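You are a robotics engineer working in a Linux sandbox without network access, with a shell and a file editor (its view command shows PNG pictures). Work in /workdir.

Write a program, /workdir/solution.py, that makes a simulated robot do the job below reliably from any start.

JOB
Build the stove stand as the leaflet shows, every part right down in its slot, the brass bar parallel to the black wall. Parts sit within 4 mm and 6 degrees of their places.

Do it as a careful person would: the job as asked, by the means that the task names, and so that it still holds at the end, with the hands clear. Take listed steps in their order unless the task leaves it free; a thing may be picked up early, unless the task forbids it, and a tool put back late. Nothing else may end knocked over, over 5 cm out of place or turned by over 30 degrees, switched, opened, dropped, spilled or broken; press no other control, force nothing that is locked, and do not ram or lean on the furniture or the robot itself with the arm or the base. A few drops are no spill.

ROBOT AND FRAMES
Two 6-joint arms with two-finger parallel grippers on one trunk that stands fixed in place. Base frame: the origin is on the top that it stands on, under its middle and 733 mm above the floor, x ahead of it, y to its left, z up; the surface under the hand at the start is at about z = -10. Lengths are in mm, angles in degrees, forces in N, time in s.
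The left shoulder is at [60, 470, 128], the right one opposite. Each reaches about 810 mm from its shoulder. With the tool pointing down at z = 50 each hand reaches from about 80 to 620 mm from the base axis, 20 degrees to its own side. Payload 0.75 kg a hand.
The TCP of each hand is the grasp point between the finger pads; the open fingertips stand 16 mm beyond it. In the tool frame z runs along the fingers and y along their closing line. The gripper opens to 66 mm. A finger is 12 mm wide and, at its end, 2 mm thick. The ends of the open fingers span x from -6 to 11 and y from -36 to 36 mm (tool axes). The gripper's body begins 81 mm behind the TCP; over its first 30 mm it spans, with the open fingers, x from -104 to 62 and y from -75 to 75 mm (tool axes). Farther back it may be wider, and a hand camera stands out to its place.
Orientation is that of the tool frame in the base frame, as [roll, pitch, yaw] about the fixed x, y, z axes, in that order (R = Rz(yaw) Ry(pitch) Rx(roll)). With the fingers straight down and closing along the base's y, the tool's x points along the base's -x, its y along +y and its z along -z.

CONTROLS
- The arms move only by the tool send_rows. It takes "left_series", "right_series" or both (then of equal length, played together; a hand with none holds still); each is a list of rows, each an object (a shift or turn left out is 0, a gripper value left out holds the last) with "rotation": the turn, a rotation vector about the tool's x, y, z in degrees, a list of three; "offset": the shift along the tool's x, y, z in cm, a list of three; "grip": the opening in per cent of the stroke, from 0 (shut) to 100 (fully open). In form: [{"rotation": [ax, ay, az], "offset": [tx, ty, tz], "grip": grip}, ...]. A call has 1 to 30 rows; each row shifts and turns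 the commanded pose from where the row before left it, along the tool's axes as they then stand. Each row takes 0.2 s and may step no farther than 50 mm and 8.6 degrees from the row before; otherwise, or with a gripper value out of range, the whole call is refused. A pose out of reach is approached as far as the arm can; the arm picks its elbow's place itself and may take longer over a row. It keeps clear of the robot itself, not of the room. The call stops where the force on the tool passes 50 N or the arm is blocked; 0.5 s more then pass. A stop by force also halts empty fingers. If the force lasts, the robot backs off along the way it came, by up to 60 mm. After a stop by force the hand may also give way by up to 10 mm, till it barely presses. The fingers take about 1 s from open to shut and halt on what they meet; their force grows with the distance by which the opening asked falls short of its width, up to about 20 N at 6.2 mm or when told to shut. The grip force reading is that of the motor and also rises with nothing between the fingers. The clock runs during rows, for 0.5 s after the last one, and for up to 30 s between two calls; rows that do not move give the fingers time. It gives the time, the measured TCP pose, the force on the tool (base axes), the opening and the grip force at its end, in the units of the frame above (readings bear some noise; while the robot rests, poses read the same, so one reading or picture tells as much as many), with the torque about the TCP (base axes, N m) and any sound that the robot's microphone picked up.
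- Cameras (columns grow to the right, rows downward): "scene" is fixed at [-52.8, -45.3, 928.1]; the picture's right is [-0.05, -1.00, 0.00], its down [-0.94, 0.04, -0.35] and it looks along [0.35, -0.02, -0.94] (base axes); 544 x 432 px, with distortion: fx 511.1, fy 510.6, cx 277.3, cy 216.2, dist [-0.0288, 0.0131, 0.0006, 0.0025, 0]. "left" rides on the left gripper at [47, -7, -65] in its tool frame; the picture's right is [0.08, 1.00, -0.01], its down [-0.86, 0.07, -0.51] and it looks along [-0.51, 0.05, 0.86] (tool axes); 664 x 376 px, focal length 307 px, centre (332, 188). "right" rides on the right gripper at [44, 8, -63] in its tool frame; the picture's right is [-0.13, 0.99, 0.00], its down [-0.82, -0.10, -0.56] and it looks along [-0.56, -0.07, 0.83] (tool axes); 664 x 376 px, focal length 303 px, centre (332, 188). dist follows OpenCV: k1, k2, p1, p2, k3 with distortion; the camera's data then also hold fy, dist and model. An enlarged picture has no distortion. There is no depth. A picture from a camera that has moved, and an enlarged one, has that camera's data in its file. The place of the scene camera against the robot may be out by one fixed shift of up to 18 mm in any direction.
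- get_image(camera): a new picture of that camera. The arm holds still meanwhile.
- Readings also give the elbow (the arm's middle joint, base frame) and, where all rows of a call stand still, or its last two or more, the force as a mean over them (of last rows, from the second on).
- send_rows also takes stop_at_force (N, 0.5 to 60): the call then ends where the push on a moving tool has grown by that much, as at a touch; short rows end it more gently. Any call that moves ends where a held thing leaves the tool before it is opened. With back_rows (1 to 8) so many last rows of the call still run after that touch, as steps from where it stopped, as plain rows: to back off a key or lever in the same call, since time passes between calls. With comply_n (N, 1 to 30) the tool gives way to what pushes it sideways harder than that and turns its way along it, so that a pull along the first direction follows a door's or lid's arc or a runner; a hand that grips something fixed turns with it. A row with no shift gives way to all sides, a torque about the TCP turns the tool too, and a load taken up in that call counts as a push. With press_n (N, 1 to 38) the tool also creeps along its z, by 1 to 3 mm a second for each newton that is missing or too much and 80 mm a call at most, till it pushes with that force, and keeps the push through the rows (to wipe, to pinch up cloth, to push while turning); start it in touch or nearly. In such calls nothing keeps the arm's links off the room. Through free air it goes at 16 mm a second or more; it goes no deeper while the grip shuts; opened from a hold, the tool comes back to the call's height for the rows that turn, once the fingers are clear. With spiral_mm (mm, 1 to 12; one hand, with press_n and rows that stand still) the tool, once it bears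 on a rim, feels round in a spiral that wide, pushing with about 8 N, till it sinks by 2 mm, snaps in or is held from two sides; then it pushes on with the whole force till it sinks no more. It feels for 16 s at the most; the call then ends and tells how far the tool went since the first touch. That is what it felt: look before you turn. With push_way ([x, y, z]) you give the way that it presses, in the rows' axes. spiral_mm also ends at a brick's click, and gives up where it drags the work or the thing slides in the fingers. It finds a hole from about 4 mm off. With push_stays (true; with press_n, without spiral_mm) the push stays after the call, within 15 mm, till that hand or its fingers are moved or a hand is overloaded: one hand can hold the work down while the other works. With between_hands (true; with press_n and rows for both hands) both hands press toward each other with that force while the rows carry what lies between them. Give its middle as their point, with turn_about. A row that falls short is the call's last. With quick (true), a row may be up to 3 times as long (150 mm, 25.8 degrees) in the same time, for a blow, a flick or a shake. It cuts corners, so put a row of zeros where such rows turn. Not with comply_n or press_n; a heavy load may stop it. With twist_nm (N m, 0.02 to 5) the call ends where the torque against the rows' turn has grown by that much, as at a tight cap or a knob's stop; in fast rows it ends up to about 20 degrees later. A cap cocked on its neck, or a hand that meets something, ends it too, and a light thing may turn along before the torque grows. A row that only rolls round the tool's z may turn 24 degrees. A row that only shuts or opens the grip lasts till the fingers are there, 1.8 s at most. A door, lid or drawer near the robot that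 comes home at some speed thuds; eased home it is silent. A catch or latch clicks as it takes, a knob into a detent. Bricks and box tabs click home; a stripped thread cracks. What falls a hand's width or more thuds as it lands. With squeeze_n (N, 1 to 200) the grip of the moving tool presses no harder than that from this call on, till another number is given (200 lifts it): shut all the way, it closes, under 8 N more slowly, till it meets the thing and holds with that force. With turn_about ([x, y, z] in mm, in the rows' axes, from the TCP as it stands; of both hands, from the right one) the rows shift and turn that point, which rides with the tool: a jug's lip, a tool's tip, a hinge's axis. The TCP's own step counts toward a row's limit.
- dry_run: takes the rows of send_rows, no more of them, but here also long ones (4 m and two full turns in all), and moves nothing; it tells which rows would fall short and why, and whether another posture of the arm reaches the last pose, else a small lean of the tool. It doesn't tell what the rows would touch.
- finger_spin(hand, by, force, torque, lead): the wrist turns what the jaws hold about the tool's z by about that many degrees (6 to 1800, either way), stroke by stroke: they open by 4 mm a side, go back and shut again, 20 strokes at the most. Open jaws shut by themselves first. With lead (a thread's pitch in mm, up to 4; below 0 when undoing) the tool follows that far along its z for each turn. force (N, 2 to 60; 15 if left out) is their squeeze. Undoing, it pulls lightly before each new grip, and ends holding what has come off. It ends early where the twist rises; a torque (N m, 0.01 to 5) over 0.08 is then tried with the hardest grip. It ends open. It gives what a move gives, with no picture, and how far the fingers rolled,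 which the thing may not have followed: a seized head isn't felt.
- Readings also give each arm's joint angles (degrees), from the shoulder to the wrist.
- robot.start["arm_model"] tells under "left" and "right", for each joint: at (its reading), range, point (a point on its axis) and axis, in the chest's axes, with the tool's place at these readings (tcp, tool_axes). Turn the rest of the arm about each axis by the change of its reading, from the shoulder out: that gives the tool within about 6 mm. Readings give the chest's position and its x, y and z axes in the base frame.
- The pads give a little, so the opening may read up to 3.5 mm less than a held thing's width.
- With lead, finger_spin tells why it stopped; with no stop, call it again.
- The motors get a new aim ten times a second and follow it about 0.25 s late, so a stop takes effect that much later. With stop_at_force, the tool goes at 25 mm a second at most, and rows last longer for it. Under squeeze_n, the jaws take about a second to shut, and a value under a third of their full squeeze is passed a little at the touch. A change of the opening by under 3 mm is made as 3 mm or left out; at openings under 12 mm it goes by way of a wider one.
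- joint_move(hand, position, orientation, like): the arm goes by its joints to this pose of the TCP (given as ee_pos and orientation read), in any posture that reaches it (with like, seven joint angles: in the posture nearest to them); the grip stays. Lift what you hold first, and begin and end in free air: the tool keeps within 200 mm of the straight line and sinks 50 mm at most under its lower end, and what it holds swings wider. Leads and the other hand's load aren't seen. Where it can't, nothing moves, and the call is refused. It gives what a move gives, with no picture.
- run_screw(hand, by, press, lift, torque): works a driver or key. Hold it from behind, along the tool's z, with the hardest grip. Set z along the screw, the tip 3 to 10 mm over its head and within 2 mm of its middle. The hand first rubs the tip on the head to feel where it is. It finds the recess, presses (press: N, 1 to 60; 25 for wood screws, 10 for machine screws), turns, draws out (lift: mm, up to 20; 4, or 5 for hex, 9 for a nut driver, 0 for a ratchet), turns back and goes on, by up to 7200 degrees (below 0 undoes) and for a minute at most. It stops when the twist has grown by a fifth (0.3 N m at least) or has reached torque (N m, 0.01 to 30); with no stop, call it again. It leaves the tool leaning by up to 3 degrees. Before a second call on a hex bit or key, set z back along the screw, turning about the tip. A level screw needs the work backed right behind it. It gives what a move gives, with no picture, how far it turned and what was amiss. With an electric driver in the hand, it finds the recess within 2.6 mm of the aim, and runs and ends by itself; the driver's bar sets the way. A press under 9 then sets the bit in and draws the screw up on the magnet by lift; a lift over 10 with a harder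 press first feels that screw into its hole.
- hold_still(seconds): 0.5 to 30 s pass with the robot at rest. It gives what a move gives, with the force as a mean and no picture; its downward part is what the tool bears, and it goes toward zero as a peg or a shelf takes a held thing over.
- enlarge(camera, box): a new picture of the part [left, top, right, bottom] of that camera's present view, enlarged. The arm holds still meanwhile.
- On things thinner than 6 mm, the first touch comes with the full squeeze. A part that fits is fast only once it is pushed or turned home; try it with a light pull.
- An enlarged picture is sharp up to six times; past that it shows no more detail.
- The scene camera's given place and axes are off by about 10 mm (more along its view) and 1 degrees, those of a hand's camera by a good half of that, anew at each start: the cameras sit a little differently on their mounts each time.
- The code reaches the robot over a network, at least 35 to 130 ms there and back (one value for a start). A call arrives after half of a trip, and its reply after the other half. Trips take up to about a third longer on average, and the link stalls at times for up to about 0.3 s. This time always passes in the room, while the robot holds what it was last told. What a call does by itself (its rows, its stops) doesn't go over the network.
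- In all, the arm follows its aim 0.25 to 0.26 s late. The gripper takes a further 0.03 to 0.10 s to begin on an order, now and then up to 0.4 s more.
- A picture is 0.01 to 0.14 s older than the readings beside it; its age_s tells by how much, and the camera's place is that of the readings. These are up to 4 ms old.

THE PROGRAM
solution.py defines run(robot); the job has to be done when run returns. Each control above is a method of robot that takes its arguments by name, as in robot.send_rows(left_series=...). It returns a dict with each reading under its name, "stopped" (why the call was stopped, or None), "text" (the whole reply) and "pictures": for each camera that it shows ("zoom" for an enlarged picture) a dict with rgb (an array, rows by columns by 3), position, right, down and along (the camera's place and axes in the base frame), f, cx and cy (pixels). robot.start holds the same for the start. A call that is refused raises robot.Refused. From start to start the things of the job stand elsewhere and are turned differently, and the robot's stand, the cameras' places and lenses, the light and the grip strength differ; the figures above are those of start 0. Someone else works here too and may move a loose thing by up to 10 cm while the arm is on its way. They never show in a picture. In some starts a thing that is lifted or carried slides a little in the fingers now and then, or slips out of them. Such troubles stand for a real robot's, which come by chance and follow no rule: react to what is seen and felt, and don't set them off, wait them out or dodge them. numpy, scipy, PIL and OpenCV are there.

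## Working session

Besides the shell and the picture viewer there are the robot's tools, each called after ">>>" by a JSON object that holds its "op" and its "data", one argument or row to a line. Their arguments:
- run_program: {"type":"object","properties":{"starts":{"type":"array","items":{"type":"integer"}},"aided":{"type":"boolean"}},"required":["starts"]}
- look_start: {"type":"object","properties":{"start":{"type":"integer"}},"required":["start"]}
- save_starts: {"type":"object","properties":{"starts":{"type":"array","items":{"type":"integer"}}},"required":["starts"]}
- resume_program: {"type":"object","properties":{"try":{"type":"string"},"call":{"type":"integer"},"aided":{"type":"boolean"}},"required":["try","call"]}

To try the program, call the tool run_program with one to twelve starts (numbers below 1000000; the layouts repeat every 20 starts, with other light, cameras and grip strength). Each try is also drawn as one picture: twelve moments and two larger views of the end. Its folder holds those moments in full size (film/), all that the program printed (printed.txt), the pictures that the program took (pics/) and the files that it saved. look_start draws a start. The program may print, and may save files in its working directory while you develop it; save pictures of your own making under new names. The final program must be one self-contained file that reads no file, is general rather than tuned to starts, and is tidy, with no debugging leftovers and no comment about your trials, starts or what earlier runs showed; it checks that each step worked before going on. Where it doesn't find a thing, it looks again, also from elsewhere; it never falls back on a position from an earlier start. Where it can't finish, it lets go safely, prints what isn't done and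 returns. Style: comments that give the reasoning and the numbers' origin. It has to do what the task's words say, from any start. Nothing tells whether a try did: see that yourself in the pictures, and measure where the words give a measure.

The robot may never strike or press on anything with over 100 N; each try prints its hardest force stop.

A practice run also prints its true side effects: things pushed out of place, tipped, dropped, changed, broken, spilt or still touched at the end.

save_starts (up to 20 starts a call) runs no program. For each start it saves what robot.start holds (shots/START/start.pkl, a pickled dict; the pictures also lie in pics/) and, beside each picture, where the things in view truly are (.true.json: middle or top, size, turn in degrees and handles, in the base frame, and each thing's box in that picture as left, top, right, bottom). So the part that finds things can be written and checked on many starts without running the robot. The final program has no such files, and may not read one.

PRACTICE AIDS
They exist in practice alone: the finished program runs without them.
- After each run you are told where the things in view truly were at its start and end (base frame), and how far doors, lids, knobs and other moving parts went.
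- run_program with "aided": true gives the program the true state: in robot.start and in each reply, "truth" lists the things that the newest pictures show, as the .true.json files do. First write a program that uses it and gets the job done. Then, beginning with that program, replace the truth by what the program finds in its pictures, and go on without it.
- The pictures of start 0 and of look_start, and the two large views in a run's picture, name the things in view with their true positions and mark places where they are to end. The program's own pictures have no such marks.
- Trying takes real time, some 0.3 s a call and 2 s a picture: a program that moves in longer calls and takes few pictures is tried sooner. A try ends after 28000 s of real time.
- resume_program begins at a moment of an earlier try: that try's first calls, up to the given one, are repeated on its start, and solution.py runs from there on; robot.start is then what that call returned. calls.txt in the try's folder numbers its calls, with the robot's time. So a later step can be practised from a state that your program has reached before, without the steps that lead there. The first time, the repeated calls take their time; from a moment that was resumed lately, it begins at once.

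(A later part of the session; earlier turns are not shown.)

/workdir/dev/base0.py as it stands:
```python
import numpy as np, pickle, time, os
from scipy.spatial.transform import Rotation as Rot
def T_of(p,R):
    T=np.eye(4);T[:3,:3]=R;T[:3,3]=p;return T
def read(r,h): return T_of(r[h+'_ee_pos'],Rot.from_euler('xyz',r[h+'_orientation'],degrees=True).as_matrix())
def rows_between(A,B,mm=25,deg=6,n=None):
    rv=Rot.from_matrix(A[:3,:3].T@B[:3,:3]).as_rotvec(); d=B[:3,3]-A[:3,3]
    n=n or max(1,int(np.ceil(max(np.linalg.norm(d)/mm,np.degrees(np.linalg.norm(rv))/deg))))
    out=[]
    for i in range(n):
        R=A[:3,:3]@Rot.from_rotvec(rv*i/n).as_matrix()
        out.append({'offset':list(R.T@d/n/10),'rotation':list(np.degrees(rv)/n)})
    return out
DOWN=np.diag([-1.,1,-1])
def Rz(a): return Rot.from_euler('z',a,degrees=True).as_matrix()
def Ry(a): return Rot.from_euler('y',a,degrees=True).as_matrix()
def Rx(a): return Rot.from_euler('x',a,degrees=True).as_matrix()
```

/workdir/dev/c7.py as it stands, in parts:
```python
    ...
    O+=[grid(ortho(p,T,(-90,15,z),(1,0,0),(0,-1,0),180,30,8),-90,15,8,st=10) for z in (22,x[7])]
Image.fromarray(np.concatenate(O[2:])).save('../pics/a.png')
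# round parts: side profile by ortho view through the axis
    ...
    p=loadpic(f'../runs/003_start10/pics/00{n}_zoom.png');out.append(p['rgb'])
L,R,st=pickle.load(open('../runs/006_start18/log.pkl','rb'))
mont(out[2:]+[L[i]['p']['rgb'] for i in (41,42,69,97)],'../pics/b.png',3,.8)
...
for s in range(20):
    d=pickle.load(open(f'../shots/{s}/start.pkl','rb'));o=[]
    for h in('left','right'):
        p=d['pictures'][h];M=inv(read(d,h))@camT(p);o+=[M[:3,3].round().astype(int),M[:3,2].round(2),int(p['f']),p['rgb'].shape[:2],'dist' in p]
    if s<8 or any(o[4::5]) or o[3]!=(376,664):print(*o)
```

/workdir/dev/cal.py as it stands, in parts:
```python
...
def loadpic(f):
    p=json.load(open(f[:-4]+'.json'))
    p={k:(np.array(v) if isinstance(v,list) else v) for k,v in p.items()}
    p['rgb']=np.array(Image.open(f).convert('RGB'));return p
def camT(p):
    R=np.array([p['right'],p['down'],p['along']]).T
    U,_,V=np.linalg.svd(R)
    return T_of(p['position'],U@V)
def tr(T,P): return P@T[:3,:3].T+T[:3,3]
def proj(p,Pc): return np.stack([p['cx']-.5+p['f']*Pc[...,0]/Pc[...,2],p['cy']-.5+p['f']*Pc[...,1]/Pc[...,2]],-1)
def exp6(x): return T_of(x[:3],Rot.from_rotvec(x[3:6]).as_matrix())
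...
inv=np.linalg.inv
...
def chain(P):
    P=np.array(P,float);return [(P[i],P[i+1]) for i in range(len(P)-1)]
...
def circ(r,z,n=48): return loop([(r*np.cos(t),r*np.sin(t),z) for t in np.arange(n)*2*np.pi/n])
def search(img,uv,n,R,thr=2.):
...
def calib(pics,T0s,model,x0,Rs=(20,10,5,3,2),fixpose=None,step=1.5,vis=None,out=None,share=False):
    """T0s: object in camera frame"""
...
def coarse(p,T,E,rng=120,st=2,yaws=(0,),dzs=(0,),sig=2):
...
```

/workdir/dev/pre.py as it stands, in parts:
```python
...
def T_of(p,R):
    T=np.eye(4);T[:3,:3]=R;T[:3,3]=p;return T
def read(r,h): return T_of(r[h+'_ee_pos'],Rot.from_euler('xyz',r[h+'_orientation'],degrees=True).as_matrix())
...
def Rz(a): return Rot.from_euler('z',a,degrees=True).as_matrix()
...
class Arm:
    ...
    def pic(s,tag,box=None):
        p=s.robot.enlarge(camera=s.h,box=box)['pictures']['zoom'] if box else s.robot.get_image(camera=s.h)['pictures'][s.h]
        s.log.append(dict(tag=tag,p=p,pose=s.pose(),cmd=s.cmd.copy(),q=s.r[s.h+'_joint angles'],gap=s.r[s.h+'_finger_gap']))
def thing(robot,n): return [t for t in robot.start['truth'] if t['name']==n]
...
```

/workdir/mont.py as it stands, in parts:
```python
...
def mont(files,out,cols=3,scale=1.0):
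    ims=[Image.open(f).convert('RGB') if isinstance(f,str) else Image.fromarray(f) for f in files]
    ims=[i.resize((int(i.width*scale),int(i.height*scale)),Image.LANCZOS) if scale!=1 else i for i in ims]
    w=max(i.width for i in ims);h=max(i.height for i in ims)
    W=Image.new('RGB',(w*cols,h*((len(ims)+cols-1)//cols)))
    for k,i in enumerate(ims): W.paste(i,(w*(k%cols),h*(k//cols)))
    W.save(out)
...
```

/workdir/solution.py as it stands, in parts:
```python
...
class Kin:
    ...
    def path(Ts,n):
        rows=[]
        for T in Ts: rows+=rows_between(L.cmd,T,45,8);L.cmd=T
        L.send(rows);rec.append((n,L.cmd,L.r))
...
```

View /workdir/pics/b.png

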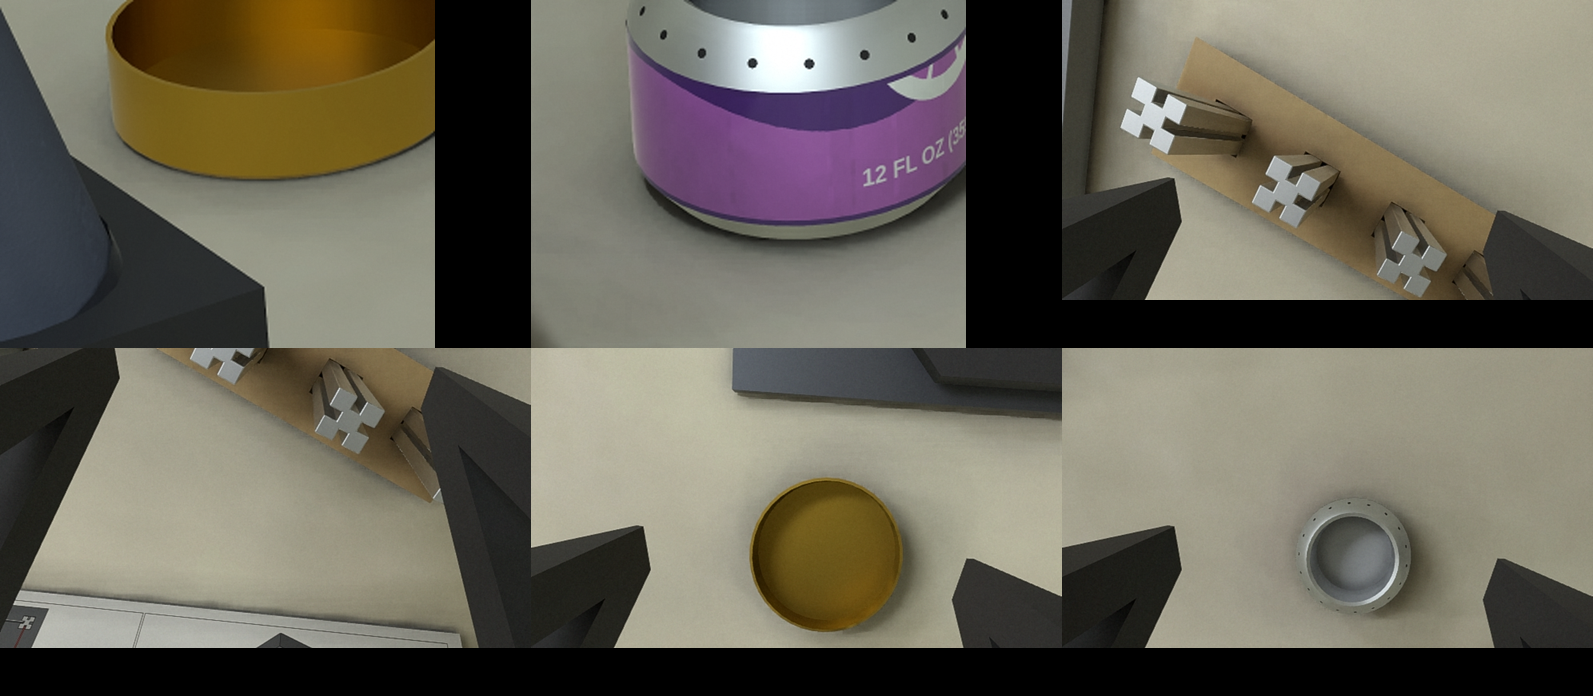

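View /workdir/pics/c.png

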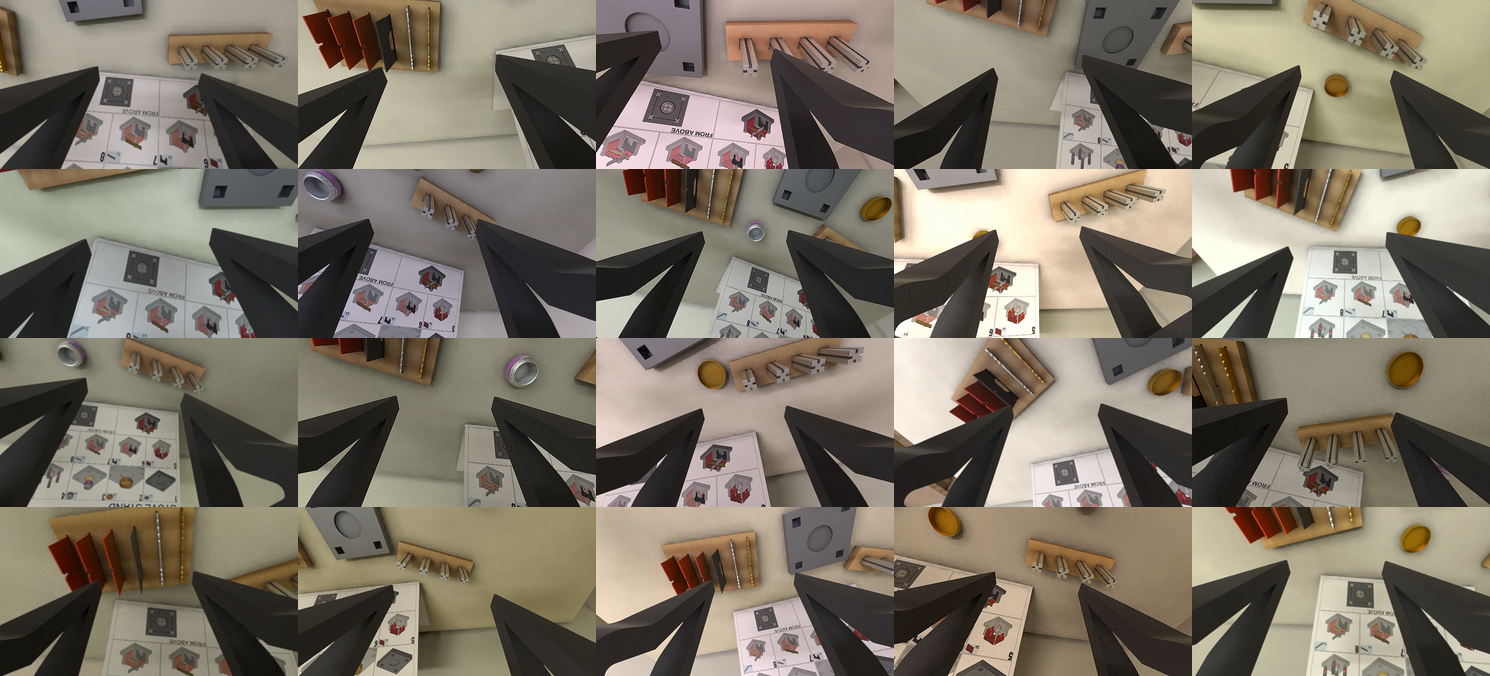

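```bash
cd /workdir/dev && cat > c8.py <<'E'
from cal import *
import sys; sys.path.insert(0,'..'); from mont import mont
np.set_printoptions(precision=2,suppress=True,linewidth=200)
L,R,st=pickle.load(open('../runs/006_start18/log.pkl','rb'))
def fm(x,gap):
    x1,x2,z0,e,t,a1,b1,a2,b2,k=x;E=[]
    for sg in(-1,1):
        g=gap/2*k+e;S=np.array([1,sg,1]);A=np.array([x1,g+t,z0]);B=np.array([x2,g,z0]);A0=np.array([x1,g,z0])
        E+=[(A0*S,B*S),(A*S,(A+14*np.array([a1,b1,-1]))*S),(B*S,(B+22*np.array([a2,b2,-1]))*S)]
    return np.array(E)
cams=[]
for log in(L,R): cams.append((inv(camT(log[0]['p']))@log[0]['pose'],[(l['p'],l['gap']) for l in log[1:8:2]]))
for s in range(20):
    d=pickle.load(open(f'../shots/{s}/start.pkl','rb'))
    for h in('left','right'):
        p=d['pictures'][h];cams.append((inv(camT(p))@read(d,h),[(p,d[h+'_finger_gap'])]))
print([l['gap'] for l in L[0:10:2]])
x=np.array([6,-6,16,0,1.2,.15,.4,-.15,.05,1.]);x0=x.copy()
tt=np.linspace(.15,.85,10)[:,None]
def pts(x,g):
    E=fm(x,g);return (E[:,None,0]+tt*(E[:,None,1]-E[:,None,0])).reshape(-1,3),np.repeat(E[:,1]-E[:,0],10,0)
es=[]
for M,ps in cams:
    p,g=ps[0];im=cv2.GaussianBlur(np.log(p['rgb'].astype('f4').mean(2)+10),(0,0),2.5*p['f']/300);gy,gx=np.gradient(im)
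    P,D=pts(x,g);Pc=tr(M,P);uv=proj(p,Pc);t=proj(p,tr(M,P+.01*D))-uv;t/=np.linalg.norm(t,axis=1)[:,None];n=np.stack([t[:,1],-t[:,0]],1)*np.repeat([1,-1,1,-1,1,-1],10)[:,None]
    G=np.mgrid[-10:10:.6,-10:10:.6,-12:12:1.].reshape(3,-1).T
    q=proj(p,Pc+G[:,None]).round().astype(int);u,v=np.clip(q[...,0],0,663),np.clip(q[...,1],0,375)
    sc=(gx[v,u]*n[:,0]+gy[v,u]*n[:,1]).sum(1);es.append(np.r_[G[sc.argmax()],0,0,0])
es=np.array(es)
for it,Rr in enumerate((6,5,4,3,2,2)):
    obs=[]
    for (M,ps),e in zip(cams,es):
        o=[];T=exp6(e)@M
        for p,g in ps:
            P,D=pts(x,g);uv=proj(p,tr(T,P));t=proj(p,tr(T,P+.01*D))-uv;t/=np.linalg.norm(t,axis=1)[:,None];n=np.stack([t[:,1],-t[:,0]],1)
            d,ok=search(p['rgb'].astype('f4'),uv,n,Rr*round(p['f']/300));o.append((p,g,uv+d[:,None]*n,n*ok[:,None]))
        obs.append(o)
    for gn in range(4):
        N=10+6*len(cams);H=np.zeros((N,N));b=np.zeros(N);allr=[]
        for j,((M,ps),o) in enumerate(zip(cams,obs)):
            f=lambda v:np.concatenate([((proj(p,tr(exp6(v[10:])@M,pts(v[:10],g)[0]))-q)*n).sum(1) for p,g,q,n in o])
            v=np.r_[x,es[j]];r=f(v);J=np.array([(f(v+1e-5*np.eye(16)[i])-r)/1e-5 for i in range(16)]).T;w=4/(1+(r/(Rr/5))**2);allr+=list(r)
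            ix=np.r_[np.arange(10),10+6*j+np.arange(6)];H[np.ix_(ix,ix)]+=J.T@(J*w[:,None]);b[ix]+=J.T@(w*r)
        pr=1/np.r_[[9,9,9,3,3,.1,.3,.3,.3,.1],np.tile([3,3,3,.007,.007,.007],len(cams))]**2
        dv=-np.linalg.solve(H+np.diag(pr),b+pr*np.r_[x-x0,es.ravel()]);x+=dv[:10];es+=dv[10:].reshape(-1,6)
    print(x,np.percentile(np.abs(allr),[50,90]))
print(es.std(0)*[1,1,1,57,57,57],np.abs(es).max(0)*[1,1,1,57,57,57]);print(es[:2]*[1,1,1,57,57,57])
out=[]
for j,i in((0,0),(0,2),(1,0),(1,2)):
    p,g=cams[j][1][i];im=p['rgb'].copy()
    for u in proj(p,tr(exp6(es[j])@cams[j][0],pts(x,g)[0])):cv2.circle(im,tuple(u.round().astype(int).tolist()),1,(0,255,0),-1)
    out.append(im[40:240])
mont(out,'../pics/a.png',2)
E
python3 c8.py
```

```text
[65.9, 33.1, 18.0, 6.1, 0.0]
[ 26.33  20.73 -21.24  -0.08   0.76   0.17   0.43  -0.24   0.07   0.55] [0.1  0.39]
[ 28.51  23.58 -25.74  -0.07   0.74   0.19   0.46  -0.34   0.09   0.49] [0.09 0.37]
[ 26.4   21.02 -21.54  -0.07   0.92   0.2    0.44  -0.36   0.1    0.54] [0.08 0.34]
[ 25.18  19.49 -19.08  -0.08   0.97   0.2    0.45  -0.36   0.1    0.57] [0.08 0.31]
[ 24.88  19.11 -18.46  -0.08   0.97   0.2    0.45  -0.36   0.1    0.58] [0.08 0.3 ]
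[ 25.36  19.71 -19.44  -0.08   0.97   0.2    0.45  -0.36   0.1    0.57] [0.08 0.31]
[2.61 2.72 3.49 0.27 0.34 0.33] [ 6.27  5.66 10.78  0.64  1.04  0.97]
[[-0.67 -4.42 -1.87  0.26 -0.14  0.19]
 [ 1.88  3.91 -4.65  0.01  0.34  0.66]]
```

View /workdir/pics/a.png

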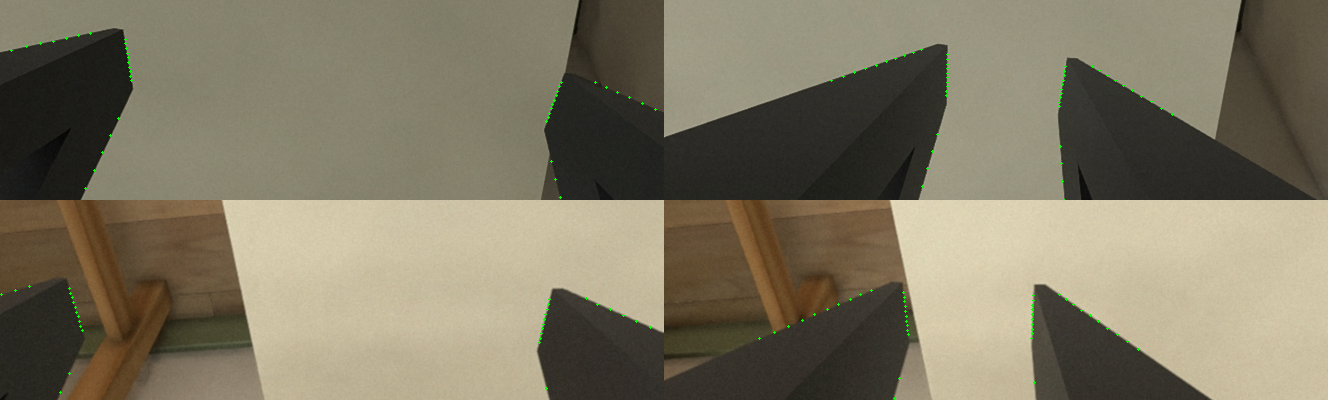

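```bash
cd /workdir/dev && sed -i 's/\[9,9,9,3,3,.1,.3,.3,.3,.1\]/[9,9,9,3,3,.1,.3,.3,.3,.00001]/' c8.py && python3 c8.py | tail -4; cat > c9.py <<'E'
from cal import *
import sys; sys.path.insert(0,'..'); from mont import mont
np.set_printoptions(precision=2,suppress=True,linewidth=200)
def arc(r,z,a0,a1): return chain([(r*np.cos(t),r*np.sin(t),z) for t in np.radians(np.linspace(a0,a1,30))])
out=[]
s=146/150
def burner(x): return circ(x[0],36)+circ(x[1],36)+arc(26.5,x[2],-80,80)+arc(26.5,x[3],-80,80)
def dish(x): return circ(29,x[1])+circ(x[0],x[1])+arc(29,0,-80,80)+arc(x[0],x[2],130,230)
for n,c,h,m,x0 in((3,(183,319,12),36,burner,[22,20,28,4]),(2,(231,152,2),16,dish,[27.8,16,1.5])):
    p=loadpic(f'../runs/003_start17/pics/00{n}_zoom.png');d=p['position']-c
    T=inv(camT(p))@T_of(np.array(c)-[0,0,h/2*s],Rz(np.degrees(np.arctan2(d[1],d[0]))));T[:3,3]/=s
    T=coarse(p,T,m(x0),200,3)
    x,Ts,r=calib([p],[T],m,x0,Rs=(10,8,6,6,4,2),out=out,fixpose=np.array([0,0,0,30,30,30]));print(x,r,Ts[0][2,3]/T[2,3])
mont(out,'../pics/a.png',2)
E
python3 c9.py
```

```text
[ 8.28 -1.64 15.16 -0.13  1.67  0.2   0.44 -0.36  0.1   1.  ] [0.08 0.31]
[3.55 3.81 5.9  0.2  0.26 0.33] [ 9.35 10.92 17.27  0.47  0.8   0.95]
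[[-1.05 -5.01 -2.07  0.22 -0.06  0.21]
 [-2.13  5.24 -6.12 -0.1   0.26  0.65]]
[20.56 20.56 27.84  4.85] 0.015812258221754097 0.9929254340629571
[27.95 15.92  1.92] 0.03316363263880323 0.9887960900037707
```

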